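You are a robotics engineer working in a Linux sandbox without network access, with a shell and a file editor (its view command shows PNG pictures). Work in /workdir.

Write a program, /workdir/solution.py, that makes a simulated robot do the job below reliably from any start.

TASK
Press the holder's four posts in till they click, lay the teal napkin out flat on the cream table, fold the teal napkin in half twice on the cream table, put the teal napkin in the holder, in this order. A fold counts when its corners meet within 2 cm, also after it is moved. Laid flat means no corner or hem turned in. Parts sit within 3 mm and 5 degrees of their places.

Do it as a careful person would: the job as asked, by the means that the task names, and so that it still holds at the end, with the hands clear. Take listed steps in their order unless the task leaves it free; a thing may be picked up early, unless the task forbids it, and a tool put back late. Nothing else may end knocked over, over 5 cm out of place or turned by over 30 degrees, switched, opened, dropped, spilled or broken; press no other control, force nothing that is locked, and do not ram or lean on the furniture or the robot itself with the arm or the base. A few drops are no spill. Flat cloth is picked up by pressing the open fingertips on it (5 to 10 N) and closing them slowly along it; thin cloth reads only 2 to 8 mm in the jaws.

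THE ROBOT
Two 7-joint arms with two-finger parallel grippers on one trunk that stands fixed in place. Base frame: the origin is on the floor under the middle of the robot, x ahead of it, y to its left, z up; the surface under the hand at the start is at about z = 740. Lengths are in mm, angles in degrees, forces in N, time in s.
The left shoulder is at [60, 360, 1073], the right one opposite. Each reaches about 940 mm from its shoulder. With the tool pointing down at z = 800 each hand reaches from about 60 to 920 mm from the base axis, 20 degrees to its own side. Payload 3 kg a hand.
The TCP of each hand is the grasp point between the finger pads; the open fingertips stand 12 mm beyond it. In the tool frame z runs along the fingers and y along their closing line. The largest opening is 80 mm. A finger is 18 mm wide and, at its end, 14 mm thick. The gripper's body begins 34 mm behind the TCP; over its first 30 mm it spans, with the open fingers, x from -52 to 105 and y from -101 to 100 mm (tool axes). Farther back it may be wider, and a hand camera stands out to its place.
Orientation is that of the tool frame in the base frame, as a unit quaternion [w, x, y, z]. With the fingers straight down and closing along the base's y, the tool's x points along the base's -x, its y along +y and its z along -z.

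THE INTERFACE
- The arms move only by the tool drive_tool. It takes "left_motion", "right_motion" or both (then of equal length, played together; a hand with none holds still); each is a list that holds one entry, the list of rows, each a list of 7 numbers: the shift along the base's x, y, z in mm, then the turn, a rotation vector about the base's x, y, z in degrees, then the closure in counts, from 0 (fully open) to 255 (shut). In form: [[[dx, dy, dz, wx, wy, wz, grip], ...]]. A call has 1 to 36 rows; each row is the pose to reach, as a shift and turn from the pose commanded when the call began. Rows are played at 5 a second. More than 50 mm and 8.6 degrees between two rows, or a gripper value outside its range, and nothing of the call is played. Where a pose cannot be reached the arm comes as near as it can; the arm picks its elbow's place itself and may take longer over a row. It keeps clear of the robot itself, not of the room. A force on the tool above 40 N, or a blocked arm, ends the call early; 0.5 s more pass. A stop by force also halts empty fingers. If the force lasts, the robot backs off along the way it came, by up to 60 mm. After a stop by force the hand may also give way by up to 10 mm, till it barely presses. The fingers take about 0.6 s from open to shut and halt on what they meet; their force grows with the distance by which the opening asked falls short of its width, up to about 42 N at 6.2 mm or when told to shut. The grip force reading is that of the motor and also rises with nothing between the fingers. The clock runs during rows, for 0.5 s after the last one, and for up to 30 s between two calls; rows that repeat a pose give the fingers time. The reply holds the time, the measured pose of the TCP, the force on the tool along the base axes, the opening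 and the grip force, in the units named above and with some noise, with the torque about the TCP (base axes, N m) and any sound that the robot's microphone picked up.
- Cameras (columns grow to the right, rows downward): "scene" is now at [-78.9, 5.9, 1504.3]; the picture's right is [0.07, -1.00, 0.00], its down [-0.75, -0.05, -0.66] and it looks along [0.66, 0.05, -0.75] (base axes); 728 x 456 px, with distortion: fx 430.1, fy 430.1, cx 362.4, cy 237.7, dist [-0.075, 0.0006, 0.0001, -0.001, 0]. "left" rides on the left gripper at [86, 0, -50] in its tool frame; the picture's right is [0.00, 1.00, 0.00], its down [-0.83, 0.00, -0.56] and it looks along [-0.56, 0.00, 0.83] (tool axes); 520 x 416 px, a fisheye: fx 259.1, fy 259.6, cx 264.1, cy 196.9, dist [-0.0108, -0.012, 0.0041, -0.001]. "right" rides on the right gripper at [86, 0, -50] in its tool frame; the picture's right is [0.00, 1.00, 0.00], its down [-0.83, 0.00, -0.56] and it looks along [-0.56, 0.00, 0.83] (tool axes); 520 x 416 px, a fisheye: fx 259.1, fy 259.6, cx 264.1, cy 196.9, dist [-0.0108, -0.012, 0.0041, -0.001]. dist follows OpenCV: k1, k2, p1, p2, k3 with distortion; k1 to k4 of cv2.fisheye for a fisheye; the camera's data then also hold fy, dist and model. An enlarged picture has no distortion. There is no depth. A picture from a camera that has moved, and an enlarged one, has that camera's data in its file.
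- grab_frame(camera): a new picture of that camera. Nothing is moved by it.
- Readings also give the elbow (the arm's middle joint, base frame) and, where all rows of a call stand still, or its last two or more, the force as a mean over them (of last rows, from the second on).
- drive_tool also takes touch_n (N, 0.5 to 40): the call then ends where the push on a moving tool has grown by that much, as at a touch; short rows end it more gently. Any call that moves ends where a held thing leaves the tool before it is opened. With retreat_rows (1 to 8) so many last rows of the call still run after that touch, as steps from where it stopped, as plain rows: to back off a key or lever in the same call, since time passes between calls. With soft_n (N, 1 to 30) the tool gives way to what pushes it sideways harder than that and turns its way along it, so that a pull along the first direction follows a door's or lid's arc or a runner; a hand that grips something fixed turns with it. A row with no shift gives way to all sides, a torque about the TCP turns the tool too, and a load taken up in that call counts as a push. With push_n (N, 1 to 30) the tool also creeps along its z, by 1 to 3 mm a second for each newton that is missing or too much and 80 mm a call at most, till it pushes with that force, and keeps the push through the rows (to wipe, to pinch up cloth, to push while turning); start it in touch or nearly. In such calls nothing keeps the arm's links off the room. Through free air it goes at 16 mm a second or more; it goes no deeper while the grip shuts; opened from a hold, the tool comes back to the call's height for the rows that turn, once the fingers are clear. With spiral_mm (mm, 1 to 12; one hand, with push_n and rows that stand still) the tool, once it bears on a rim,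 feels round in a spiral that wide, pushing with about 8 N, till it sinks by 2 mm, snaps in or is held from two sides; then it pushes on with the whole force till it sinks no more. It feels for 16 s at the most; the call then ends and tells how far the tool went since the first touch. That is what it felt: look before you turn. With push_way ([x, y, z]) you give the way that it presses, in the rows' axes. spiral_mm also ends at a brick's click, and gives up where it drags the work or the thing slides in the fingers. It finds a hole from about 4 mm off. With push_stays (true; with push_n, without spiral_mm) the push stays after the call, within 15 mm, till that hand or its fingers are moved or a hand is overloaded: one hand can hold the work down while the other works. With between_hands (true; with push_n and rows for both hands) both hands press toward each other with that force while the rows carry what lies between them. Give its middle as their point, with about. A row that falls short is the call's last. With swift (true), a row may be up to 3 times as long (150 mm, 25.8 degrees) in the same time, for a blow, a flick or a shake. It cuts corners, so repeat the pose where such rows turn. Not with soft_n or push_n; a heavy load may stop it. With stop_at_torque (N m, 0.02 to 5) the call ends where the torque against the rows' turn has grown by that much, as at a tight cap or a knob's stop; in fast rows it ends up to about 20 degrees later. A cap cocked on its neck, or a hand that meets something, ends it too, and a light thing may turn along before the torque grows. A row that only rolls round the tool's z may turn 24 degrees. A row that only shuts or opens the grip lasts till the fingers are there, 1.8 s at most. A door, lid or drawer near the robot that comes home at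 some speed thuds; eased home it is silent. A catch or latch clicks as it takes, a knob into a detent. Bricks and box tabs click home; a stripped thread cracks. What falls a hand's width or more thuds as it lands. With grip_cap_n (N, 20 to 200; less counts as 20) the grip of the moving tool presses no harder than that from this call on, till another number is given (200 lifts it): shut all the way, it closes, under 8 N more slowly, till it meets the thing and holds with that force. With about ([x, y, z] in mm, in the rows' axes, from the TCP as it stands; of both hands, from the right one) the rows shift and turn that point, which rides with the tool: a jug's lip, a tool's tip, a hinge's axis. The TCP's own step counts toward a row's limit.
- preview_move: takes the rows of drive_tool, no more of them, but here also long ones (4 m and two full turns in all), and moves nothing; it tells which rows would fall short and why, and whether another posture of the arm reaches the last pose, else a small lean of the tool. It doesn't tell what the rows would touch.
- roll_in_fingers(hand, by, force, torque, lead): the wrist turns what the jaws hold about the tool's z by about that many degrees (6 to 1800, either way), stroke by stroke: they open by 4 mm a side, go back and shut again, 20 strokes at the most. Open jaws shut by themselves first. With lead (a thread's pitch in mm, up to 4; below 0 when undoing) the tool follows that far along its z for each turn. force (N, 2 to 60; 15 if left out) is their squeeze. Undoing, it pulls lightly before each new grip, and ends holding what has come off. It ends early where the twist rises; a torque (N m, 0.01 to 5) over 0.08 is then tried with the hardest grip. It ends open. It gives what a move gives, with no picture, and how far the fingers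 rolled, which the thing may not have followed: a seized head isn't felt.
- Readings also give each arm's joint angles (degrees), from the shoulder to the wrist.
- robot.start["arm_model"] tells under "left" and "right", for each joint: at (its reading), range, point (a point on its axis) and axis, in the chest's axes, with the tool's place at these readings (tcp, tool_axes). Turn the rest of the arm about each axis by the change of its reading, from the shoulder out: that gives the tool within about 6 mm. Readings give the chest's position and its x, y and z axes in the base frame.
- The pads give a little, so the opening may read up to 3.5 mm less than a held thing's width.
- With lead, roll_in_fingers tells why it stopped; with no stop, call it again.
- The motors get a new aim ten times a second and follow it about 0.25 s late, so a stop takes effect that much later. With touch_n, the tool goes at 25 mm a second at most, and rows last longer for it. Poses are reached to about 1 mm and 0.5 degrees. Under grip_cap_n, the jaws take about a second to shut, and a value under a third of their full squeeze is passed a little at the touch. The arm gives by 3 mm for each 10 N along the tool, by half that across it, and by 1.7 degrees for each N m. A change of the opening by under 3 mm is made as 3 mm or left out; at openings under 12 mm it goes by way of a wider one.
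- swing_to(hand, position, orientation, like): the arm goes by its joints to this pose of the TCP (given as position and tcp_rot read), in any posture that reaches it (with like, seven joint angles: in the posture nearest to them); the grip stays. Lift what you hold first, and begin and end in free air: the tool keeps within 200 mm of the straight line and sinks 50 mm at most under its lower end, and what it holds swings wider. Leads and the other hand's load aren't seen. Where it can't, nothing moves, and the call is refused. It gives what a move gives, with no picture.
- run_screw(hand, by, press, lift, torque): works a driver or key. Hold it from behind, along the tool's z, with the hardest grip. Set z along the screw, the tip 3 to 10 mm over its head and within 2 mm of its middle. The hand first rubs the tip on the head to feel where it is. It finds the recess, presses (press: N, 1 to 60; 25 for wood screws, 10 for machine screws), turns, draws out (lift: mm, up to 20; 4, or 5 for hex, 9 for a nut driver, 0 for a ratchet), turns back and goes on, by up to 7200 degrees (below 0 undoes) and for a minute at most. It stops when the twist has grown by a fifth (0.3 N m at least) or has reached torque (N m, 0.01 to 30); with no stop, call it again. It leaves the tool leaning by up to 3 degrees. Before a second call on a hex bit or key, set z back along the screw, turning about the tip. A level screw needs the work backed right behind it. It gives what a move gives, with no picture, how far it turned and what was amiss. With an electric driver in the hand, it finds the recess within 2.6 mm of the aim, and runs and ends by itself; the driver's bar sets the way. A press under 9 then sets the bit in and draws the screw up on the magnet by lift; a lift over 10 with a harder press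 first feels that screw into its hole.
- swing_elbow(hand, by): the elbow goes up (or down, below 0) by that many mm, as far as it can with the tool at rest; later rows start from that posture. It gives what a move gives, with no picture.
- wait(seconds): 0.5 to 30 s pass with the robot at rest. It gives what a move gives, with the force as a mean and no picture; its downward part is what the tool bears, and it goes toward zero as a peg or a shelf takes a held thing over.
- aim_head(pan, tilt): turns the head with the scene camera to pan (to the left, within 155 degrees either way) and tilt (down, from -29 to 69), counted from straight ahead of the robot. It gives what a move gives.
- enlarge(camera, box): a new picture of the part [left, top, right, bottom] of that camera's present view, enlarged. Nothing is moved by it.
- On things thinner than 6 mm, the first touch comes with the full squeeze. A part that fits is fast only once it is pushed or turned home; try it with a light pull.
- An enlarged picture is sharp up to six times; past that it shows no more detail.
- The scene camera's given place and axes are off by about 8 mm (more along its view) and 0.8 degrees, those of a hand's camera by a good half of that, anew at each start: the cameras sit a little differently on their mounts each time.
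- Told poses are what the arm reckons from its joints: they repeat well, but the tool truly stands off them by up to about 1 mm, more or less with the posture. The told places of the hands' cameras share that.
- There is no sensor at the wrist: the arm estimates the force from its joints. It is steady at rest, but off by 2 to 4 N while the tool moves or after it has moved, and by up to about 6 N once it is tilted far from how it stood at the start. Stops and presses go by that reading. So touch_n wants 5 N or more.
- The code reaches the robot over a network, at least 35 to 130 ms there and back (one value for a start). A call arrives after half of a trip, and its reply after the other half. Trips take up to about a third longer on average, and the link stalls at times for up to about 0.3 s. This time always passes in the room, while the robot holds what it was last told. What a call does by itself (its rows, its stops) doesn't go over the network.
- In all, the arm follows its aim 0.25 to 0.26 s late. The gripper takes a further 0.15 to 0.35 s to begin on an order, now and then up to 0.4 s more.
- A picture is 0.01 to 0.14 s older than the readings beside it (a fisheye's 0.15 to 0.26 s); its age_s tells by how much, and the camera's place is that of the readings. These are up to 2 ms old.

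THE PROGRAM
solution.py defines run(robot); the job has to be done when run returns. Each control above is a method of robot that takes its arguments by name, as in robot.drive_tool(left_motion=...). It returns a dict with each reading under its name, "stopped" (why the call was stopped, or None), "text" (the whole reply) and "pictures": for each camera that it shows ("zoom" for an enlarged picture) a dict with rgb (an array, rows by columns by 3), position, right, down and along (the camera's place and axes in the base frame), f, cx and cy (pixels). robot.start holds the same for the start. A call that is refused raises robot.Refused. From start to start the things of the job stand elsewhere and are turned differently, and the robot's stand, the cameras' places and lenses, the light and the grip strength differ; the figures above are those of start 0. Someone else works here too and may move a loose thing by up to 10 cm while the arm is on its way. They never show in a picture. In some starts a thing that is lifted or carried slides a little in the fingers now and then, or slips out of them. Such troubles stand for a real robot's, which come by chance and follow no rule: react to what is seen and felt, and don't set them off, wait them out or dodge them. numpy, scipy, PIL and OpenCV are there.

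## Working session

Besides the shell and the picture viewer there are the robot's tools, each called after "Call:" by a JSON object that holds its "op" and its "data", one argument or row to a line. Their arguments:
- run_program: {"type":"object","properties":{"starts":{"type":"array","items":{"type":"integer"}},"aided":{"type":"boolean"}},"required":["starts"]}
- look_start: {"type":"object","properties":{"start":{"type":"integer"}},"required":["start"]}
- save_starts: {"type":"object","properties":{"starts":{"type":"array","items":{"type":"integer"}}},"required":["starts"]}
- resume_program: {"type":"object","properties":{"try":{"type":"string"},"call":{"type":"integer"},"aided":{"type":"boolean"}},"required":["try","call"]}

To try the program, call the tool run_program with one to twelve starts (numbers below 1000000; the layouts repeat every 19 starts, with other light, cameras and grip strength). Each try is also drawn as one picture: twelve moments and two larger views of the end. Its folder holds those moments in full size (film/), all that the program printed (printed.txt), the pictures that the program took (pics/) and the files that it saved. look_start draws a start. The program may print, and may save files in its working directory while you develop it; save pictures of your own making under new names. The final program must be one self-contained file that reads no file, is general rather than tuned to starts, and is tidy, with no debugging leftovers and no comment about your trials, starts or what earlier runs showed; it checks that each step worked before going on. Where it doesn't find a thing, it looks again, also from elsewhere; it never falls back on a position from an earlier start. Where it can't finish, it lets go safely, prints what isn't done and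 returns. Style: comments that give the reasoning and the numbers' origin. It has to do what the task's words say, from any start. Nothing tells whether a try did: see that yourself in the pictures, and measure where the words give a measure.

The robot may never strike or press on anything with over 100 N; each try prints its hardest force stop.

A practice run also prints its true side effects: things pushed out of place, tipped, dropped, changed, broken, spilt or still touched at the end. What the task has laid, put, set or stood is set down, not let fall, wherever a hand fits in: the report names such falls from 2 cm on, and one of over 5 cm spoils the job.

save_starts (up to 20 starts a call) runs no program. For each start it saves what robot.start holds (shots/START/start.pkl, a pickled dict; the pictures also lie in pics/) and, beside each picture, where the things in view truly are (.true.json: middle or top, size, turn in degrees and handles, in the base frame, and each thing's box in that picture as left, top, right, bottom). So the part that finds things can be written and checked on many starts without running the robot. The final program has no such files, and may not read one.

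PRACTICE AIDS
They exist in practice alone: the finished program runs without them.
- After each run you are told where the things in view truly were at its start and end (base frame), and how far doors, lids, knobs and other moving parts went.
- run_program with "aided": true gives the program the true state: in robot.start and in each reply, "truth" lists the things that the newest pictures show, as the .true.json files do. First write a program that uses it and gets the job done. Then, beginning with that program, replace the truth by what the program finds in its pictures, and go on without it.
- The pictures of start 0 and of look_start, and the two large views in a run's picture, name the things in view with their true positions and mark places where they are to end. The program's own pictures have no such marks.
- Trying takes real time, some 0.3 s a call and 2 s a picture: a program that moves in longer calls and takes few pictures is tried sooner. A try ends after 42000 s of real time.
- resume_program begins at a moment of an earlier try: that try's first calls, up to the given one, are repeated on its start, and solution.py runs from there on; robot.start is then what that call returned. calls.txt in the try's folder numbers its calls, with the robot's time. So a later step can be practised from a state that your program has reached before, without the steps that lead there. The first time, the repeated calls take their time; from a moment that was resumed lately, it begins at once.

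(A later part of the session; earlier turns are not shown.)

```bash
cd /workdir/src; grep -n "\.cells\[" [a-h]_*.py | cut -c1-140; PYTHONPATH=/tmp python3 - <<'E'
from ed import F
f=F('e_shape.py')
f.rep('''        labels = ndimage.label(ndimage.binary_erosion(self.teal & self.mask))[0]
        # Each patch''','''        labels = self.patches = ndimage.label(ndimage.binary_erosion(self.teal & self.mask))[0]
        # Each patch''')
f.rep('''        self.shares, self.cells = ndimage.maximum_filter((shares * (shares < 1.15))[labels], 9), -np.sort(-np.r_[shares, np.zeros(16)])
''','''        self.shares = ndimage.maximum_filter((shares * (shares < 1.15))[labels], 9)
''')
f.rep('''    def quarter_share(self, corner):
        """The least share of a cell among the four at the corner of that number."""
        tip, out = self.corners()[corner]
        places = placed(list(itertools.product((-45, -130), repeat=2)), (*tip.place, angle_of(out) - 45))
        return ndimage.map_coordinates(self.shares, self.chart.cells(places).T[::-1], order=0).min()
''','''    def quarter_shares(self):
        """Of a napkin that lies nearly open, the least share of a cell at each of its `corners`.

        The sheen on a ridge may part a cell, so the patches are joined by where their middles lie.
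        """
        labels = self.patches[self.patches > 0]
        own = own_places(self.chart.places(np.argwhere(self.patches)[:, ::-1]), (*self.box[:2], wrap(self.box[2], 90)))
        middles = np.transpose([ndimage.mean(column, labels, labels) for column in own.T])
        cells = np.clip(2 + 2 * middles / abs(own).max(0), 0, 3).astype(int) @ [4, 1]
        areas = [cv2.contourArea(cv2.convexHull(np.float32(own[cells == k]))) if k in cells else 0 for k in range(16)]
        return np.reshape(areas, (2, 2, 2, 2)).min((1, 3))[[0, 1, 1, 0], [0, 0, 1, 1]] / CELL ** 2
''').save()
f=F('g_napkin.py')
f.rep("WHOLE = 0.71            # a hem turned in leaves its cells under this share; the fingers' ridges take them to 0.75",
      "WHOLE = 0.765           # a flat cell's share is 0.9, and 0.8 with a low ridge; a pleat or a hem turned in leaves less")
f.rep('outline.quarter_share(k) > WHOLE\n','outline.quarter_shares()[k] > WHOLE\n').rep('round(outline.quarter_share(k), 2)','round(outline.quarter_shares()[k], 2)').rep('self.see().quarter_share(k)','self.see().quarter_shares()[k]')
f.rep('outline.cells[[15, 7, 3]].round(2).tolist()','np.sort(outline.quarter_shares()).round(2).tolist()')
f.rep('outline.cells[15] > 0.78 and','min(outline.quarter_shares()) > 0.83 and').rep('outline.cells[15] > WHOLE','min(outline.quarter_shares()) > WHOLE')
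f.rep('if (not -60 < angle < 100 or','if (not -66 < angle < 100 or')
f.rep('''            if whole > 0.5 and all(tip.opening < 122 for tip in (left, right)):
''','''            # Of a napkin that lies doubled, a rake at the very edge would take both layers.
            if whole > 0.5 and outline.area > 0.55 * TEAL_AREA and all(tip.opening < 122 for tip in (left, right)):
''')
f.rep("self.laid = None    # where the hands last let go, and the way they were going","self.laid = None    # where the edge that led was last laid down, and the way it was going")
f.rep('"""How far behind the hands a place lay when they last let go."""','"""How far a place lies behind the edge that led when the napkin was laid down."""')
f.rep('''                way = run_up(Hold(hands.poses()))
''','''                self.laid, way = (hem + NAPKIN / 2 * ahead, ahead), run_up(Hold(hands.poses()))
''')
f.save()
f=F('f_cloth.py')
f.rep('''        """(hand, pose to look from, poses of a brush outward over a corner); or None.
''','''        """(hand, pose to look from, poses of a brush outward over a corner), if possible with those poses clear; or None.
''')
f.rep('''        for _, hand, yaw, tilt in sorted(strokes):''','''        for brushing, (_, hand, yaw, tilt) in itertools.product((True, False), sorted(strokes)):''')
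f.rep('''            if (all(self.room.clear(hand, pose, 0.0) for pose in (way[0], way[-1], lookout))
                    and all(reaches(hand, pose.at_height(TRAVEL_Z + 55)) for pose in (way[0], lookout))):
''','''            poses = [lookout, way[0], way[-1]] if brushing else [lookout]
            if (all(self.room.clear(hand, pose, 0.0) for pose in poses)
                    and all(reaches(hand, pose.at_height(TRAVEL_Z + 55)) for pose in poses[:2])):
''').save()
E
cd ..; python3 src/build.py z0.py cap=1900; cat src/dev.py | head -12
cat > /tmp/uf.py <<'E'
import sys; sys.path.insert(0,'/tmp')
from off import *
import cv2,os; os.chdir('/tmp/mock')
for r,i in((137,39),(139,36),(140,76),(142,47),(144,39),(145,136),(130,149),(136,64),(136,122),(127,61),(138,36),(141,47)):
    room=room_for(f'162_start{r}'); s=pickle.load(open(f'/workdir/runs/162_start{r}/seen.pkl','rb'))[i]
    o=m.Outline(m.View(dict(s['picture'],rgb=cv2.imdecode(s['picture']['rgb'],1)),s['mount']),s['cream'],s['table']); n=m.Napkin(room); a=m.heading(-55); n.laid=(n.spot+93*a,a)
    got=[]; n.sight=lambda o,p,poses: got.append(poses); C=np.array(s['truth']['own_corners'])[:,:2]
    for k,(w,g,p,way) in enumerate(n.moves(o)):
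        if n.spread(o,g,p,way): print(r,i,'rank',k,round(w,1),g,way,[(np.sort(np.linalg.norm(C-x.p[:2],axis=1))[:2].astype(int).tolist(),round(x.yaw),round(x.tilt)) for x in got[0].values()]); break
h=m.Hands(room_for('162_start140'))
for p in((771,-13),(778,-10),(782,-20)): print(h.stroke(np.array(p,float),m.heading(-45))[:2])
E
python3 /tmp/uf.py
```

```text
g_napkin.py:70:                    tag = __import__("sys")._getframe(1).f_code.co_name; keep(room, tag, view); log("SEE", tag, "#%d" % (len(
g_napkin.py:209:            nearly = grip == "hem" or outline.cells[15] > 0.78 and outline.area > 0.96 * TEAL_AREA
g_napkin.py:214:                if nearly and mended and outline.cells[15] > WHOLE and outline.area > 0.95 * TEAL_AREA:
2859 lines
import sys,glob,json,pickle,os
sys.path.insert(0,'/workdir/src')
import numpy as np, cv2
def load_mod():
    import types
    m=types.ModuleType('sol')
    src='\n'.join(open(p).read() for p in sorted(glob.glob('/workdir/src/[a-y]_*.py')))
    open('/tmp/sol_dev.py','w').write(src)
    exec(compile(src,'/tmp/sol_dev.py','exec'),m.__dict__); m.log=lambda *a: (print(*a) if os.environ.get('V') else None)
    return m
def pic(path):
    path=path[:-4] if path.endswith('.png') else path
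137 39 rank 0 13.0 tips 1 [([137, 160], -56, 6), ([137, 148], 27, 0)]
139 36 rank 0 15.6 tips -1 [([28, 46], -48, 0), ([39, 47], 39, 0)]
140 76 rank 0 15.7 tips -1 [([42, 50], 35, 0), ([30, 52], 39, 0)]
142 47 rank 0 12.8 tips 1 [([161, 163], -50, 0), ([137, 158], 34, 0)]
144 39 rank 0 6.0 tips 1 [([133, 150], 5, 12), ([137, 145], 33, 0)]
145 136 rank 0 6.0 tips 1 [([144, 164], -54, 6), ([143, 144], 39, 0)]
130 149 rank 0 10.8 tips 1 [([148, 159], -49, 0), ([150, 156], 36, 0)]
136 64 rank 0 14.3 tips -1 [([43, 49], -49, 0), ([29, 41], 30, 0)]
136 122 rank 0 9.4 tips -1 [([42, 50], -53, 0), ([32, 42], 30, 0)]
127 61 rank 0 15.6 tips -1 [([41, 48], 28, 0), ([35, 41], 36, 0)]
138 36 rank 0 16.3 tips -1 [([46, 53], -54, 0), ([34, 44], 41, 0)]
141 47 rank 0 13.0 tips -1 [([42, 49], -51, 0), ([41, 48], 36, 0)]
('right', <[743.4  -8.4 890. ] yaw -64 lean [ 0. -0.]>)
('right', <[743.2  46.7 890. ] yaw 26 lean [10.8  5.3]>)
('right', <[747.3  36.5 890. ] yaw 25 lean [10.9  5.1]>)
```

```bash
cd /workdir/src; PYTHONPATH=/tmp python3 - <<'E'
from ed import F
f=F('g_napkin.py')
f.rep('if (not -66 < angle < 100 or','if (not -60 < angle < 100 or')
f.rep("self.laid = None    # where the edge that led was last laid down, and the way it was going","self.laid = None    # where the hands last let go, and the way they were going")
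f.rep('"""How far a place lies behind the edge that led when the napkin was laid down."""','"""How far behind the hands a place lay when they last let go."""')
f.rep('''                self.laid, way = (hem + NAPKIN / 2 * ahead, ahead), run_up(Hold(hands.poses()))
''','''                way = run_up(Hold(hands.poses()))
''')
f.rep('''                moves.append((worth + 3 + 8 * whole, "hem", rakes, way))
''','''                moves.append((worth + 3 + 8 * whole, "hem", rakes, way))
        if outline.fill > 0.82 and abs(outline.width - NAPKIN / 2) < 30 and abs(wrap(outline.box[2] - SLANT - 90, 180)) < 12:
            # A first fold that has missed is opened by its hem; well in from the edges, a pinch takes the upper layer alone.
            ends = {hand: outline.corner(SLANT + 135 * SIDE[hand]) for hand in HANDS}
            moves.append((20.0, "tips", {hand: Pinch(place - 50 * out, SLANT) for hand, (place, out) in ends.items()}, -1))
''')
f.save()
E
cd ..; sed -i 's/; a=m.heading(-55); n.laid=.*//' /tmp/uf.py; python3 /tmp/uf.py | head -12; python3 src/build.py z0.py cap=1900; python3 /tmp/mock.py /tmp/m1.py; for r in 137 141 145; do grep -B3 -A1 -E "force (on|of)|above|over 40|blocked" runs/162_start$r/log.txt | cut -c1-260 | head -8; done; grep -h "stop:" runs/162_*/log.txt | cut -c1-50 | sed 's/[0-9.]\+/N/g' | sort | uniq -c
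```

```text
137 39 rank 0 20.0 tips -1 [([45, 58], -55, 0), ([53, 62], 125, 0)]
139 36 rank 0 20.0 tips -1 [([40, 59], -55, 0), ([50, 58], 125, 0)]
140 76 rank 0 20.0 tips -1 [([54, 62], -55, 0), ([41, 63], 125, 0)]
142 47 rank 0 20.0 tips -1 [([62, 67], -55, 0), ([44, 57], 125, 0)]
144 39 rank 0 20.0 tips -1 [([62, 64], -55, 0), ([47, 61], 125, 0)]
145 136 rank 0 20.0 tips -1 [([57, 64], -55, 0), ([49, 58], 125, 0)]
130 149 rank 0 20.0 tips -1 [([58, 64], -55, 0), ([49, 58], 125, 0)]
136 64 rank 0 20.0 tips -1 [([54, 61], -55, 0), ([41, 53], 125, 0)]
136 122 rank 0 20.0 tips -1 [([53, 61], -55, 6), ([44, 54], 125, 6)]
127 61 rank 0 20.0 tips -1 [([51, 60], -55, 0), ([47, 53], 125, 0)]
138 36 rank 0 20.0 tips -1 [([58, 65], -55, 0), ([46, 57], 125, 0)]
141 47 rank 0 20.0 tips -1 [([53, 59], -55, 0), ([53, 60], 125, 0)]
2863 lines
halved True
False
loaded True
None
None
  aim left [ 451.8 -225.9] [ 0.  -0.1] False [([451.0, -226.0, 838.0], 0, -146.0)] <[ 451.5 -226.3  844.1] yaw -56 lean [-0.1  0.3]>
  peck <[ 451.8 -226.   799. ] yaw -56 lean [-0.2  0.3]> [ 452. -226.  790.] [-0.4 -3.4  1.4] t 63.4
  push 12 <[ 452.4 -226.4  786.4] yaw -56 lean [-0.6  0.3]> [-2.8  1.5 12.6] t 65.0
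      stop: stopped in row 1 (left hand): the force on the tool changed by as much as was asked; the commanded pose now li {'left': <[ 453.1 -227.   826.9] yaw -56 lean [ 0.5 -0.1]>}
      heard snap 73.6
--
  aim left [541.7 -78.7] [0.4 0.1] False [([541.0, -78.0, 837.0], 0, -133.0)] <[541.4 -78.5 843.7] yaw -42 lean [0.1 0.2]>
  peck <[542.  -78.9 799. ] yaw -42 lean [ 0.1 -0.1]> [542.2 -79.2 790.3] [-1.7 -2.1  1.8] t 103.0
  aim left [ 547.  -209.4] [ 1.  -0.3] False [([546.0, -209.0, 837.0], 0, -139.0)] <[ 546.7 -209.2  843.7] yaw -49 lean [ 0.3 -0.1]>
  peck <[ 547.4 -210.4  799. ] yaw -49 lean [ 0.1 -0.1]> [ 548.1 -209.7  790.1] [ 1.2 -1.3 -0.1] t 67.6
  push 12 <[ 548.3 -210.1  786.6] yaw -49 lean [-0.1 -0.3]> [-1.6  1.7 11.6] t 69.2
      stop: stopped in row 1 (left hand): the force on the tool changed by as much as was asked; the commanded pose now li {'left': <[ 548.5 -210.6  827.1] yaw -49 lean [0. 0.]>}
      heard snap 77.4
--
  aim left [644.7 -91. ] [-0.8  0.7] False [([645.0, -91.0, 838.0], 0, -127.0)] <[644.6 -90.8 844.5] yaw -37 lean [ 0.2 -0.2]>
  peck <[644.5 -89.9 799. ] yaw -38 lean [ 0. -0.]> [644.6 -90.2 790. ] [-0.7 -0.2  0.1] t 200.1
  aim left [652. -89.] [-0.4  0.4] False [([652.0, -90.0, 838.0], 0, -127.0)] <[652.1 -89.1 843.7] yaw -37 lean [0.2 0.2]>
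  peck <[652.  -88.4 799. ] yaw -37 lean [ 0.2 -0.1]> [651.5 -89.1 790.7] [-0.2 -0.1  1.2] t 67.9
  push 12 <[652.2 -89.5 785.9] yaw -38 lean [ 0.1 -0. ]> [-2.   1.1 12.3] t 69.5
      stop: stopped in row 1 (left hand): the force on the tool changed by as much as was asked; the commanded pose now li {'left': <[652.  -89.5 827.2] yaw -38 lean [ 0.3 -0.3]>}
      heard snap 77.6
--
  aim left [ 527.1 -207.9] [-0.3  0.5] False [([526.0, -207.0, 837.0], 0, -141.0)] <[ 526.3 -207.1  843.4] yaw -51 lean [-0.2 -0.1]>
  peck <[ 527.3 -207.4  799. ] yaw -51 lean [ 0. -0.]> [ 526.8 -207.1  790.5] [ 1.  -0.1  2.6] t 115.7
     10       stop: stopped in row N (left hand): the for
     90       stop: stopped in row N (left hand): the forc
      2       stop: stopped in row N (left hand): the hel
      4       stop: stopped in row N (left hand): the held
     14       stop: stopped in row N (right hand): the fo
     51       stop: stopped in row N (right hand): the for
      1       stop: stopped in row N (right hand): the he
      5       stop: stopped in row N (right hand): the hel
```

```bash
cd /workdir; for r in 137 141 145; do grep -B2 -A1 -P "stop:(?!.*(as much as was asked|held))" runs/162_start$r/log.txt | cut -c1-290; done; for r in 130 136; do grep -B5 -A2 "  lost" runs/162_start$r/log.txt | grep -E "pinch|lost|hang|fling|set down" | cut -c1-200; done
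```

```text
   post [446.5 117. ] score [0.76, 0.8]
  grip left <[446.5 117.  782. ] yaw -32 lean [ 0. -0.]> w 13.9 t 234.3
      stop: stopped in row 2 (left hand): the force on the tool passed its limit at 40 N (the readings are from after the  {'left': <[447.1 116.8 782.5] yaw 57 lean [ 0.  -0.3]>}
  aim left [ 550.1 -203.1] [-0.2  0.1] True [([549.0, -203.0, 836.0], 0, -137.0)] <[ 549.2 -202.8  843.8] yaw 41 lean [-0.3 -0.2]>
  end right [-9.1 -9.7] [(0, 0, -1)]
  tip right [(0, -1, -3)]
      stop: stopped in row 4 (left hand): the force on the tool passed its limit at 51 N (the readings are from after the  {'left': <[374.6 218.6 755.8] yaw 7 lean [-14.7  -2. ]>, 'right': <[416.4 -76.9 753.7] yaw 7 lean [0. 0.]>}
  pinch <[373.6 219.4 753.9] yaw 7 lean [-14.9  -1.9]> <[415. -77. 752.] yaw 7 lean [0. 0.]> off [ 1.6  0.1 -0.1] [1.6 0.1 0.1] F [ 2.   3.8 12.5 20.4] w [1.7, 2.0] t 686.2
   block [577.6 418.1 -26.3] [50  6 29 10]
   post [509.8 451.6] score [0.78, 0.83]
      stop: stopped in row 2 (left hand): the force on the tool passed its limit at 41 N (the readings are from after the  {'left': <[510.2 451.3 786.2] yaw -41 lean [-0.2 -0.2]>}
  grip left <[509.8 451.6 785. ] yaw -41 lean [ 0. -0.]> w 13.7 t 185.4
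  pinch <[752.7 177.2 752. ] yaw -4 lean [ 0. -0.]> <[ 749.1 -106.6  752. ] yaw 63 lean [0. 0.]> off [0.7 0.1 0.1] [0.9 0.1 0.2] F [ 6.3  7.3  4.8 43.2] w [1.9, 1.9] t 1384.7
      stop: stopped in row 5 (left hand): the force on the tool changed by as much as was asked; the commanded pose now li {'left': <[ 599.9  244.4 1105.3] yaw -3 lean [-0.  -0.1]>, 'right': <[ 599.7 
  hang 286 [1.9, 0.7]
  lost {'left': <[ 420.6  240.7 1105. ] yaw -3 lean [-8.  -0.3]>, 'right': <[ 420.7  -45.7 1105.5] yaw 64 lean [-7.8 -0.1]>} [1.9, 0.7]
  set down {'left': <[ 420.6  240.7 1105. ] yaw -3 lean [-8.  -0.3]>, 'right': <[ 420.7  -45.7 1105.5] yaw 64 lean [-7.8 -0.1]>}
  pinch <[619.4 102.6 752. ] yaw -34 lean [ 0. -0.]> <[802.9 -26.5 754.8] yaw 205 lean [25.3 11.9]> off [1.5 0.  0. ] [ 1.9  0.3 -0.1] F [ 6.1  7.1  6.4 29.1] w [2.2, 2.8] t 470.1
  hang 289 [0.0, 2.8]
  lost {'left': <[ 875.3  266.9 1104.8] yaw -88 lean [48.  -0.1]>, 'right': <[ 875.3  -21.4 1104.8] yaw 151 lean [47.8 -0.1]>} [0.0, 2.8]
  set down {'left': <[ 875.3  266.9 1104.8] yaw -88 lean [48.  -0.1]>, 'right': <[ 875.3  -21.4 1104.8] yaw 151 lean [47.8 -0.1]>}
```

```bash
cd /workdir; ls src; wc -l src/*.py solution.py; python3 /tmp/mock.py /tmp/m1.py 2>&1 | tail -8; grep -n "CAP\|cap" src/zdev.py | head
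```

```text
a_core.py
b_vision.py
base0.py
build.py
c_room.py
d_posts.py
dev.py
e_shape.py
f_cloth.py
g_napkin.py
h_main.py
layouts.py
lg.sh
sheet.py
x1.py
x2.py
x3.py
x4.py
x5.py
z0.py
z1.py
z10.py
z11.py
z12.py
z13.py
z14.py
z15.py
z16.py
z17.py
z18.py
z19.py
z2.py
z20.py
z21.py
z22.py
z23.py
z24.py
z25.py
z26.py
z27.py
z28.py
z29.py
z3.py
z30.py
z31.py
z32.py
z33.py
z34.py
z35.py
z36.py
z37.py
z38.py
z39.py
z4.py
z40.py
z41.py
z42.py
z43.py
z44.py
z45.py
z46.py
z47.py
z48.py
z5.py
z50.py
z51.py
z6.py
z6h.py
z7.py
z8.py
z9.py
z99.py
zcom.py
zdev.py
   389 src/a_core.py
   302 src/b_vision.py
    63 src/base0.py
    29 src/build.py
   331 src/c_room.py
   470 src/d_posts.py
    34 src/dev.py
   237 src/e_shape.py
   428 src/f_cloth.py
   555 src/g_napkin.py
    38 src/h_main.py
    13 src/layouts.py
    28 src/sheet.py
    26 src/x1.py
    31 src/x2.py
     8 src/x3.py
    24 src/x4.py
   202 src/x5.py
     0 src/z0.py
    15 src/z1.py
    24 src/z10.py
    17 src/z11.py
     8 src/z12.py
     5 src/z13.py
     3 src/z14.py
    36 src/z15.py
    29 src/z16.py
    10 src/z17.py
     3 src/z18.py
     4 src/z19.py
    93 src/z2.py
    27 src/z20.py
    55 src/z21.py
   110 src/z22.py
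    61 src/z23.py
    66 src/z24.py
    73 src/z25.py
    66 src/z26.py
    65 src/z27.py
    18 src/z28.py
    59 src/z29.py
    74 src/z3.py
    76 src/z30.py
    33 src/z31.py
    45 src/z32.py
    72 src/z33.py
    75 src/z34.py
    99 src/z35.py
   111 src/z36.py
    28 src/z37.py
    40 src/z38.py
   122 src/z39.py
    47 src/z4.py
     7 src/z40.py
    15 src/z41.py
    16 src/z42.py
    17 src/z43.py
    12 src/z44.py
    21 src/z45.py
    15 src/z46.py
    67 src/z47.py
   183 src/z48.py
    63 src/z5.py
    83 src/z50.py
     1 src/z51.py
    53 src/z6.py
    45 src/z6h.py
    55 src/z7.py
     3 src/z8.py
    19 src/z9.py
    88 src/z99.py
    14 src/zcom.py
    89 src/zdev.py
  2863 solution.py
  8606 total
halved True
False
loaded True
None
None
```

Call:
{"op": "run_program", "data": {
  "starts": [146,147,148,149,150,151,152,153,154,155,156,157],
  "aided": true
}}

```text
start 146: the program ran to its end; ended at 1065 s after 708 calls; force stops 0; side effects: none; picture: runs/163_start146/film.png
truly, at the start (base frame, mm): napkin holder middle [694.0, -195.0, 749.0], turned -16.0 degrees; beech post middle [600.0, 321.0, 778.0], turned -79.0 degrees; beech post middle [650.0, 330.0, 779.0], turned -79.0 degrees; beech post middle [699.0, 339.0, 778.0], turned -79.0 degrees; beech post middle [748.0, 349.0, 778.0], turned -79.0 degrees; teal napkin middle [655.0, 217.0, 766.0], its own corners [[589.0, 203.0, 741.0], [706.0, 115.0, 753.0], [639.0, 191.0, 812.0], [574.0, 306.0, 779.0]], 16% lying open; cream table top [770.0, 20.0, 740.0], turned -90.0 degrees; holder top [694.0, -195.0, 758.0], turned -16.0 degrees; drilled block middle [674.0, 335.0, 749.0], turned -79.0 degrees
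truly, at the end (base frame, mm): napkin holder middle [690.0, -193.0, 749.0], turned -14.0 degrees; beech post middle [660.0, -311.0, 779.0], turned 106.0 degrees; beech post middle [808.0, -223.0, 779.0], turned 120.0 degrees; beech post middle [720.0, -75.0, 779.0], turned 153.0 degrees; beech post middle [572.0, -163.0, 779.0], turned -38.0 degrees; teal napkin middle [695.0, -181.0, 762.0], its own corners [[644.0, -61.0, 759.0], [641.0, -67.0, 760.0], [647.0, -67.0, 761.0], [635.0, -79.0, 759.0]], 26% lying open; cream table top [770.0, 20.0, 740.0], turned -90.0 degrees; holder top [690.0, -193.0, 758.0], turned -14.0 degrees
truly, parts that move: drink can ring pull turns from 0 (shut) to 100 (open) degrees: -0 at the start, -0 to -0 on the way, -0 at the end

start 147: the program ran to its end; ended at 1191 s after 716 calls; force stops 1, the hardest at 49 N; side effects: none; picture: runs/163_start147/film.png
truly, at the start (base frame, mm): napkin holder middle [519.0, -75.0, 749.0], turned 15.0 degrees; beech post middle [467.0, 458.0, 778.0], turned -89.0 degrees; beech post middle [517.0, 460.0, 778.0], turned -89.0 degrees; beech post middle [567.0, 461.0, 778.0], turned -89.0 degrees; beech post middle [617.0, 462.0, 778.0], turned -89.0 degrees; teal napkin middle [459.0, 201.0, 767.0], its own corners [[388.0, 167.0, 745.0], [512.0, 99.0, 741.0], [444.0, 160.0, 820.0], [405.0, 347.0, 741.0]], 17% lying open; cream table top [620.0, 70.0, 740.0], turned -90.0 degrees; holder top [519.0, -75.0, 758.0], turned 15.0 degrees; drilled block middle [542.0, 460.0, 749.0], turned -89.0 degrees
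truly, at the end (base frame, mm): napkin holder middle [510.0, -77.0, 749.0], turned 20.0 degrees; beech post middle [469.0, 38.0, 779.0], turned -122.0 degrees; beech post middle [395.0, -118.0, 779.0], turned -131.0 degrees; beech post middle [625.0, -36.0, 779.0], turned -106.0 degrees; beech post middle [551.0, -192.0, 779.0], turned 147.0 degrees; teal napkin middle [508.0, -68.0, 762.0], its own corners [[408.0, -4.0, 770.0], [405.0, -4.0, 759.0], [398.0, 1.0, 760.0], [402.0, -16.0, 761.0]], 26% lying open; cream table top [620.0, 70.0, 740.0], turned -90.0 degrees; holder top [510.0, -77.0, 758.0], turned 20.0 degrees; drink can ring pull middle [553.0, -573.0, 1024.0], turned to -0.0 degrees (shut 0.0, open 100.0); drink can middle [548.0, -570.0, 968.0], turned -120.0 degrees
truly, parts that move: drink can ring pull turns from 0 (shut) to 100 (open) degrees: -0 at the start, -0 to -0 on the way, -0 at the end

start 148: the program ran to its end; ended at 1903 s after 1142 calls; force stops 0; side effects: none; picture: runs/163_start148/film.png
truly, at the start (base frame, mm): napkin holder middle [468.0, -175.0, 749.0], turned -46.0 degrees; beech post middle [492.0, 334.0, 778.0], turned -92.0 degrees; beech post middle [542.0, 333.0, 778.0], turned -92.0 degrees; beech post middle [592.0, 331.0, 778.0], turned -92.0 degrees; beech post middle [641.0, 330.0, 778.0], turned -92.0 degrees; teal napkin middle [533.0, 186.0, 760.0], its own corners [[474.0, 135.0, 746.0], [595.0, 81.0, 748.0], [514.0, 290.0, 769.0], [414.0, 277.0, 741.0]], 23% lying open; cream table top [570.0, 20.0, 740.0], turned -90.0 degrees; holder top [468.0, -175.0, 758.0], turned -46.0 degrees; drilled block middle [567.0, 332.0, 749.0], turned -92.0 degrees
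truly, at the end (base frame, mm): napkin holder middle [582.0, -260.0, 749.0], turned -59.0 degrees; beech post middle [645.0, -364.0, 779.0], turned -151.0 degrees; beech post middle [519.0, -156.0, 779.0], turned -156.0 degrees; beech post middle [686.0, -197.0, 779.0], turned -145.0 degrees; beech post middle [478.0, -323.0, 779.0], turned -164.0 degrees; teal napkin middle [618.0, 90.0, 744.0], its own corners [[443.0, 55.0, 747.0], [687.0, 267.0, 743.0], [685.0, 275.0, 741.0], [434.0, 38.0, 741.0]], 47% lying open; cream table top [570.0, 20.0, 740.0], turned -90.0 degrees; holder top [582.0, -260.0, 758.0], turned -59.0 degrees; drilled block middle [567.0, 332.0, 749.0], turned -92.0 degrees
truly, parts that move: drink can ring pull turns from 0 (shut) to 100 (open) degrees: -0 at the start, -0 to -0 on the way, -0 at the end

start 149: the program ran to its end; ended at 917 s after 576 calls; force stops 0; side effects: none; picture: runs/163_start149/film.png
truly, at the start (base frame, mm): napkin holder middle [546.0, -122.0, 749.0], turned -94.0 degrees; beech post middle [317.0, 365.0, 778.0], turned -98.0 degrees; beech post middle [366.0, 359.0, 778.0], turned -98.0 degrees; beech post middle [416.0, 352.0, 778.0], turned -98.0 degrees; beech post middle [466.0, 345.0, 778.0], turned -98.0 degrees; teal napkin middle [467.0, 211.0, 762.0], its own corners [[387.0, 223.0, 741.0], [462.0, 109.0, 742.0], [444.0, 224.0, 805.0], [435.0, 329.0, 744.0]], 18% lying open; cream table top [570.0, 20.0, 740.0], turned -90.0 degrees; holder top [546.0, -122.0, 758.0], turned -94.0 degrees; drilled block middle [391.0, 355.0, 749.0], turned -98.0 degrees
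truly, at the end (base frame, mm): napkin holder middle [549.0, -116.0, 749.0], turned -91.0 degrees; beech post middle [547.0, -238.0, 779.0], turned 168.0 degrees; beech post middle [671.0, -118.0, 779.0], turned -163.0 degrees; beech post middle [427.0, -114.0, 779.0], turned -140.0 degrees; beech post middle [551.0, 6.0, 779.0], turned -124.0 degrees; teal napkin middle [553.0, -107.0, 761.0], its own corners [[473.0, -2.0, 759.0], [471.0, -7.0, 761.0], [478.0, -12.0, 761.0], [471.0, -22.0, 759.0]], 26% lying open; cream table top [570.0, 20.0, 740.0], turned -90.0 degrees; holder top [549.0, -116.0, 758.0], turned -91.0 degrees; drink can ring pull middle [503.0, -623.0, 1024.0], turned to -0.0 degrees (shut 0.0, open 100.0); drink can middle [498.0, -620.0, 968.0], turned -120.0 degrees
truly, parts that move: drink can ring pull turns from 0 (shut) to 100 (open) degrees: -0 at the start, -0 to -0 on the way, -0 at the end

start 150: the program ran to its end; ended at 1277 s after 741 calls; force stops 0; side effects: none; picture: runs/163_start150/film.png
truly, at the start (base frame, mm): napkin holder middle [789.0, -148.0, 749.0], turned -139.0 degrees; beech post middle [635.0, 333.0, 778.0], turned -59.0 degrees; beech post middle [678.0, 359.0, 778.0], turned -59.0 degrees; beech post middle [720.0, 385.0, 778.0], turned -59.0 degrees; beech post middle [763.0, 410.0, 778.0], turned -59.0 degrees; teal napkin middle [638.0, 153.0, 761.0], its own corners [[578.0, 132.0, 741.0], [674.0, 39.0, 742.0], [628.0, 227.0, 783.0], [602.0, 302.0, 741.0]], 20% lying open; cream table top [770.0, 20.0, 740.0], turned -90.0 degrees; holder top [789.0, -148.0, 758.0], turned -139.0 degrees; drilled block middle [699.0, 372.0, 749.0], turned -59.0 degrees
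truly, at the end (base frame, mm): napkin holder middle [792.0, -147.0, 749.0], turned -140.0 degrees; beech post middle [885.0, -69.0, 779.0], turned 129.0 degrees; beech post middle [871.0, -241.0, 779.0], turned 118.0 degrees; beech post middle [713.0, -54.0, 779.0], turned -120.0 degrees; beech post middle [699.0, -226.0, 779.0], turned 112.0 degrees; teal napkin middle [795.0, -141.0, 761.0], its own corners [[673.0, -119.0, 764.0], [668.0, -123.0, 759.0], [667.0, -119.0, 759.0], [675.0, -133.0, 759.0]], 26% lying open; cream table top [770.0, 20.0, 740.0], turned -90.0 degrees; holder top [792.0, -147.0, 758.0], turned -140.0 degrees
truly, parts that move: drink can ring pull turns from 0 (shut) to 100 (open) degrees: -0 at the start, -0 to -0 on the way, -0 at the end

start 151: the program ran to its end; ended at 1389 s after 844 calls; force stops 0; side effects: none; picture: runs/163_start151/film.png
truly, at the start (base frame, mm): napkin holder middle [729.0, -229.0, 749.0], turned 179.0 degrees; beech post middle [601.0, 374.0, 778.0], turned -81.0 degrees; beech post middle [651.0, 381.0, 778.0], turned -81.0 degrees; beech post middle [700.0, 389.0, 778.0], turned -81.0 degrees; beech post middle [750.0, 396.0, 778.0], turned -81.0 degrees; teal napkin middle [659.0, 143.0, 759.0], its own corners [[580.0, 145.0, 752.0], [627.0, 26.0, 741.0], [686.0, 212.0, 778.0], [682.0, 274.0, 741.0]], 21% lying open; cream table top [770.0, 20.0, 740.0], turned -90.0 degrees; holder top [729.0, -229.0, 758.0], turned 179.0 degrees; drilled block middle [675.0, 385.0, 749.0], turned -81.0 degrees
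truly, at the end (base frame, mm): napkin holder middle [721.0, -227.0, 749.0], turned 176.0 degrees; beech post middle [843.0, -236.0, 779.0], turned 124.0 degrees; beech post middle [729.0, -106.0, 779.0], turned -112.0 degrees; beech post middle [600.0, -219.0, 779.0], turned -130.0 degrees; beech post middle [713.0, -349.0, 779.0], turned 108.0 degrees; teal napkin middle [720.0, -221.0, 762.0], its own corners [[638.0, -117.0, 759.0], [661.0, -145.0, 760.0], [643.0, -122.0, 760.0], [637.0, -127.0, 760.0]], 26% lying open; cream table top [770.0, 20.0, 740.0], turned -90.0 degrees; holder top [721.0, -227.0, 758.0], turned 176.0 degrees
truly, parts that move: drink can ring pull turns from 0 (shut) to 100 (open) degrees: -0 at the start, -0 to -0 on the way, -0 at the end

start 152: the program ran to its end; ended at 1002 s after 672 calls; force stops 1, the hardest at 43 N; side effects: none; picture: runs/163_start152/film.png
truly, at the start (base frame, mm): napkin holder middle [604.0, -82.0, 749.0], turned -96.0 degrees; beech post middle [518.0, 465.0, 778.0], turned -97.0 degrees; beech post middle [568.0, 459.0, 778.0], turned -97.0 degrees; beech post middle [617.0, 452.0, 778.0], turned -97.0 degrees; beech post middle [667.0, 446.0, 778.0], turned -97.0 degrees; teal napkin middle [692.0, 213.0, 761.0], its own corners [[635.0, 243.0, 756.0], [653.0, 93.0, 747.0], [706.0, 264.0, 787.0], [718.0, 358.0, 741.0]], 20% lying open; cream table top [720.0, 70.0, 740.0], turned -90.0 degrees; holder top [604.0, -82.0, 758.0], turned -96.0 degrees; drilled block middle [592.0, 456.0, 749.0], turned -97.0 degrees
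truly, at the end (base frame, mm): napkin holder middle [598.0, -80.0, 749.0], turned -93.0 degrees; beech post middle [593.0, -202.0, 779.0], turned -140.0 degrees; beech post middle [720.0, -86.0, 779.0], turned -126.0 degrees; beech post middle [477.0, -75.0, 779.0], turned -43.0 degrees; beech post middle [604.0, 41.0, 779.0], turned -97.0 degrees; teal napkin middle [602.0, -89.0, 761.0], its own corners [[515.0, 0.0, 761.0], [511.0, 1.0, 760.0], [516.0, 1.0, 759.0], [513.0, -2.0, 759.0]], 25% lying open; cream table top [720.0, 70.0, 740.0], turned -90.0 degrees; holder top [598.0, -80.0, 758.0], turned -93.0 degrees; drink can ring pull middle [653.0, -573.0, 1024.0], turned to -0.0 degrees (shut 0.0, open 100.0); drink can middle [648.0, -570.0, 968.0], turned -120.0 degrees
truly, parts that move: drink can ring pull turns from 0 (shut) to 100 (open) degrees: -0 at the start, -0 to -0 on the way, -0 at the end

start 153: the program ran to its end; ended at 802 s after 535 calls; force stops 0; side effects: nh post on the floor; picture: runs/163_start153/film.png
truly, at the start (base frame, mm): napkin holder middle [653.0, -169.0, 749.0], turned 137.0 degrees; beech post middle [431.0, 416.0, 778.0], turned -102.0 degrees; beech post middle [480.0, 405.0, 778.0], turned -102.0 degrees; beech post middle [529.0, 394.0, 778.0], turned -102.0 degrees; beech post middle [578.0, 384.0, 778.0], turned -102.0 degrees; teal napkin middle [605.0, 169.0, 763.0], its own corners [[535.0, 127.0, 744.0], [669.0, 75.0, 741.0], [593.0, 183.0, 806.0], [507.0, 269.0, 741.0]], 19% lying open; cream table top [670.0, 20.0, 740.0], turned -90.0 degrees; holder top [653.0, -169.0, 758.0], turned 137.0 degrees; drilled block middle [505.0, 400.0, 749.0], turned -102.0 degrees
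truly, at the end (base frame, mm): napkin holder middle [656.0, -165.0, 749.0], turned 137.0 degrees; beech post middle [237.0, 141.0, 7.0], turned 111.0 degrees; beech post middle [740.0, -76.0, 779.0], turned 140.0 degrees; beech post middle [745.0, -248.0, 779.0], turned -128.0 degrees; beech post middle [567.0, -81.0, 779.0], turned -130.0 degrees; teal napkin middle [695.0, 77.0, 760.0], its own corners [[717.0, -6.0, 741.0], [653.0, 27.0, 762.0], [765.0, 225.0, 741.0], [559.0, 131.0, 749.0]], 27% lying open; cream table top [670.0, 20.0, 740.0], turned -90.0 degrees; holder top [656.0, -165.0, 758.0], turned 137.0 degrees; drink can ring pull middle [603.0, -623.0, 1024.0], turned to -0.0 degrees (shut 0.0, open 100.0); drink can middle [598.0, -620.0, 968.0], turned -120.0 degrees
truly, parts that move: drink can ring pull turns from 0 (shut) to 100 (open) degrees: -0 at the start, -0 to -0 on the way, -0 at the end
Not done: pressing all four posts in, and the napkin's steps (a post that fell is not to be found).

start 154: the program ran to its end; ended at 1350 s after 810 calls; force stops 1, the hardest at 54 N; side effects: none; picture: runs/163_start154/film.png
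truly, at the start (base frame, mm): napkin holder middle [452.0, -186.0, 749.0], turned 17.0 degrees; beech post middle [478.0, 430.0, 778.0], turned -78.0 degrees; beech post middle [527.0, 440.0, 778.0], turned -78.0 degrees; beech post middle [576.0, 450.0, 778.0], turned -78.0 degrees; beech post middle [625.0, 460.0, 778.0], turned -78.0 degrees; teal napkin middle [497.0, 251.0, 762.0], its own corners [[417.0, 235.0, 749.0], [541.0, 154.0, 741.0], [486.0, 258.0, 794.0], [415.0, 355.0, 741.0]], 19% lying open; cream table top [570.0, 70.0, 740.0], turned -90.0 degrees; holder top [452.0, -186.0, 758.0], turned 17.0 degrees; drilled block middle [551.0, 445.0, 749.0], turned -78.0 degrees
truly, at the end (base frame, mm): napkin holder middle [451.0, -187.0, 749.0], turned 15.0 degrees; beech post middle [483.0, -304.0, 779.0], turned -148.0 degrees; beech post middle [419.0, -69.0, 779.0], turned -140.0 degrees; beech post middle [333.0, -219.0, 779.0], turned -151.0 degrees; beech post middle [569.0, -154.0, 779.0], turned -176.0 degrees; teal napkin middle [446.0, -186.0, 761.0], its own corners [[341.0, -123.0, 759.0], [336.0, -118.0, 760.0], [335.0, -119.0, 763.0], [345.0, -129.0, 765.0]], 26% lying open; cream table top [570.0, 70.0, 740.0], turned -90.0 degrees; holder top [451.0, -187.0, 758.0], turned 15.0 degrees; drink can ring pull middle [503.0, -573.0, 1024.0], turned to -0.0 degrees (shut 0.0, open 100.0); drink can middle [498.0, -570.0, 968.0], turned -120.0 degrees
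truly, parts that move: drink can ring pull turns from 0 (shut) to 100 (open) degrees: -0 at the start, -0 to -0 on the way, -0 at the end

start 155: the program ran to its end; ended at 1420 s after 892 calls; force stops 0; side effects: none; picture: runs/163_start155/film.png
truly, at the start (base frame, mm): napkin holder middle [489.0, -148.0, 749.0], turned 110.0 degrees; beech post middle [389.0, 413.0, 778.0], turned -105.0 degrees; beech post middle [438.0, 400.0, 778.0], turned -105.0 degrees; beech post middle [486.0, 388.0, 778.0], turned -105.0 degrees; beech post middle [534.0, 375.0, 778.0], turned -105.0 degrees; teal napkin middle [570.0, 209.0, 763.0], its own corners [[502.0, 184.0, 741.0], [620.0, 110.0, 742.0], [523.0, 212.0, 777.0], [482.0, 321.0, 741.0]], 18% lying open; cream table top [620.0, 70.0, 740.0], turned -90.0 degrees; holder top [489.0, -148.0, 758.0], turned 110.0 degrees; drilled block middle [462.0, 394.0, 749.0], turned -105.0 degrees
truly, at the end (base frame, mm): napkin holder middle [495.0, -146.0, 749.0], turned 108.0 degrees; beech post middle [533.0, -262.0, 779.0], turned -148.0 degrees; beech post middle [457.0, -30.0, 779.0], turned -137.0 degrees; beech post middle [379.0, -184.0, 779.0], turned -151.0 degrees; beech post middle [611.0, -108.0, 779.0], turned 50.0 degrees; teal napkin middle [490.0, -137.0, 762.0], its own corners [[375.0, -75.0, 762.0], [389.0, -82.0, 763.0], [387.0, -69.0, 759.0], [379.0, -74.0, 759.0]], 26% lying open; cream table top [620.0, 70.0, 740.0], turned -90.0 degrees; holder top [495.0, -146.0, 758.0], turned 108.0 degrees; drink can ring pull middle [553.0, -573.0, 1024.0], turned to -0.0 degrees (shut 0.0, open 100.0); drink can middle [548.0, -570.0, 968.0], turned -120.0 degrees
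truly, parts that move: drink can ring pull turns from 0 (shut) to 100 (open) degrees: -0 at the start, -0 to -0 on the way, -0 at the end

start 156: the program ran to its end; ended at 750 s after 477 calls; force stops 0; side effects: none; picture: runs/163_start156/film.png
truly, at the start (base frame, mm): napkin holder middle [570.0, -197.0, 749.0], turned -166.0 degrees; beech post middle [466.0, 343.0, 778.0], turned -87.0 degrees; beech post middle [516.0, 346.0, 778.0], turned -87.0 degrees; beech post middle [566.0, 348.0, 778.0], turned -87.0 degrees; beech post middle [616.0, 350.0, 778.0], turned -87.0 degrees; teal napkin middle [587.0, 186.0, 760.0], its own corners [[524.0, 158.0, 748.0], [614.0, 77.0, 743.0], [570.0, 203.0, 796.0], [543.0, 314.0, 743.0]], 19% lying open; cream table top [670.0, 20.0, 740.0], turned -90.0 degrees; holder top [570.0, -197.0, 758.0], turned -166.0 degrees; drilled block middle [541.0, 347.0, 749.0], turned -87.0 degrees
truly, at the end (base frame, mm): napkin holder middle [577.0, -196.0, 749.0], turned -161.0 degrees; beech post middle [693.0, -157.0, 779.0], turned -129.0 degrees; beech post middle [616.0, -311.0, 779.0], turned -144.0 degrees; beech post middle [538.0, -80.0, 779.0], turned -128.0 degrees; beech post middle [461.0, -234.0, 779.0], turned -142.0 degrees; teal napkin middle [582.0, -190.0, 760.0], its own corners [[473.0, -129.0, 761.0], [474.0, -136.0, 759.0], [469.0, -129.0, 759.0], [468.0, -132.0, 761.0]], 26% lying open; cream table top [670.0, 20.0, 740.0], turned -90.0 degrees; holder top [577.0, -196.0, 758.0], turned -161.0 degrees; drink can ring pull middle [603.0, -623.0, 1024.0], turned to -0.0 degrees (shut 0.0, open 100.0); drink can middle [598.0, -620.0, 968.0], turned -120.0 degrees
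truly, parts that move: drink can ring pull turns from 0 (shut) to 100 (open) degrees: -0 at the start, -0 to -0 on the way, -0 at the end

start 157: the program ran to its end; ended at 796 s after 499 calls; force stops 0; side effects: none; picture: runs/163_start157/film.png
truly, at the start (base frame, mm): napkin holder middle [602.0, -278.0, 749.0], turned 7.0 degrees; beech post middle [330.0, 329.0, 778.0], turned -54.0 degrees; beech post middle [370.0, 358.0, 778.0], turned -54.0 degrees; beech post middle [411.0, 387.0, 778.0], turned -54.0 degrees; beech post middle [452.0, 416.0, 778.0], turned -54.0 degrees; teal napkin middle [506.0, 132.0, 764.0], its own corners [[424.0, 162.0, 741.0], [468.0, 17.0, 742.0], [467.0, 158.0, 798.0], [530.0, 254.0, 741.0]], 18% lying open; cream table top [620.0, 20.0, 740.0], turned -90.0 degrees; holder top [602.0, -278.0, 758.0], turned 7.0 degrees; drilled block middle [391.0, 373.0, 749.0], turned -54.0 degrees
truly, at the end (base frame, mm): napkin holder middle [604.0, -271.0, 749.0], turned 10.0 degrees; beech post middle [484.0, -292.0, 779.0], turned -158.0 degrees; beech post middle [725.0, -250.0, 779.0], turned -137.0 degrees; beech post middle [625.0, -391.0, 779.0], turned -150.0 degrees; beech post middle [584.0, -151.0, 779.0], turned -156.0 degrees; teal napkin middle [603.0, -264.0, 762.0], its own corners [[502.0, -180.0, 759.0], [501.0, -188.0, 759.0], [509.0, -184.0, 762.0], [506.0, -201.0, 759.0]], 26% lying open; cream table top [620.0, 20.0, 740.0], turned -90.0 degrees; holder top [604.0, -271.0, 758.0], turned 10.0 degrees; drink can ring pull middle [553.0, -623.0, 1024.0], turned to -0.0 degrees (shut 0.0, open 100.0); drink can middle [548.0, -620.0, 968.0], turned -120.0 degrees
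truly, parts that move: drink can ring pull turns from 0 (shut) to 100 (open) degrees: -0 at the start, -0 to -0 on the way, -0 at the end
```

```bash
cd /workdir; python3 /tmp/flow.py 163 2>&1 | cut -c1-700
```

```text
146 P552 1 2 2+ H FLAT831 F1=14 (m12/14) (m6/6) F2=10 (m8/10) L=20 (m4/20) end=20 t 1014
147 P428 1 2+ 2 2+ 2 2+ H tu sc FLAT986 F1=8 (m6/8) (m8/9) F2=21 (m11/21) L=18 (m13/18) end=17 t 1158
148 P233 2 2 1 2 2+ sc tu sc H tu sc FLAT806 F1=20 (m8/11) (m21/20) 2 2 tu sc H tu sc FLAT1199 F1=36 (m35/37) 2 H+ FLAT1415 F1=21 (m9/17) (m77/21) 2 tu tu sc H FLAT1743 F1=14 (m15/13) (m14/15) (m11/8) t 1891
149 P244 1 1 2+ H tu sc H FLAT690 F1=16 (m18/16) (m6/10) F2=19 (m10/19) L=20 (m9/20) end=20 t 883
150 P431 1 2 2+ 2 2+ 2 tu H tu sc H FLAT1042 F1=13 (m9/9) (m15/14) F2=12 (m12/12) L=16 (m5/16) end=16 t 1242
151 P451 1 1 2 2 2+ H sc tu sc tu sc H sc FLAT1160 F1=34 (m8/34) (m3/4) F2=37 (m11/37) L=36 (m6/36) end=36 t 1358
152 P417 2+ 2 H+ H FLAT764 F1=12 (m13/13) (m9/9) F2=13 (m11/13) L=4 (m5/4) end=5 t 949
153 end=236 t 949
154 P241 1 2 2+ 2+ 2 tu sc H+ H tu sc tu sc H tu sc FLAT1134 F1=12 (m15/12) (m13/13) F2=13 (m18/13) L=14 (m15/14) end=15 t 1298
155 P435 1 2 2+ 2 tu H tu sc tu sc H tu sc H+ FLAT1219 F1=12 (m11/12) (m7/8) F2=17 (m17/17) L=17 (m16/17) end=16 t 1386
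156 P230 1 2 2+ 2 H+ FLAT559 F1=12 (m12/13) (m11/9) F2=16 (m14/16) L=9 (m4/9) end=9 t 719
157 P247 1 1 2 H+ FLAT572 F1=13 (m13/13) (m10/12) F2=17 (m12/17) L=22 (m4/22) end=21 t 740
```

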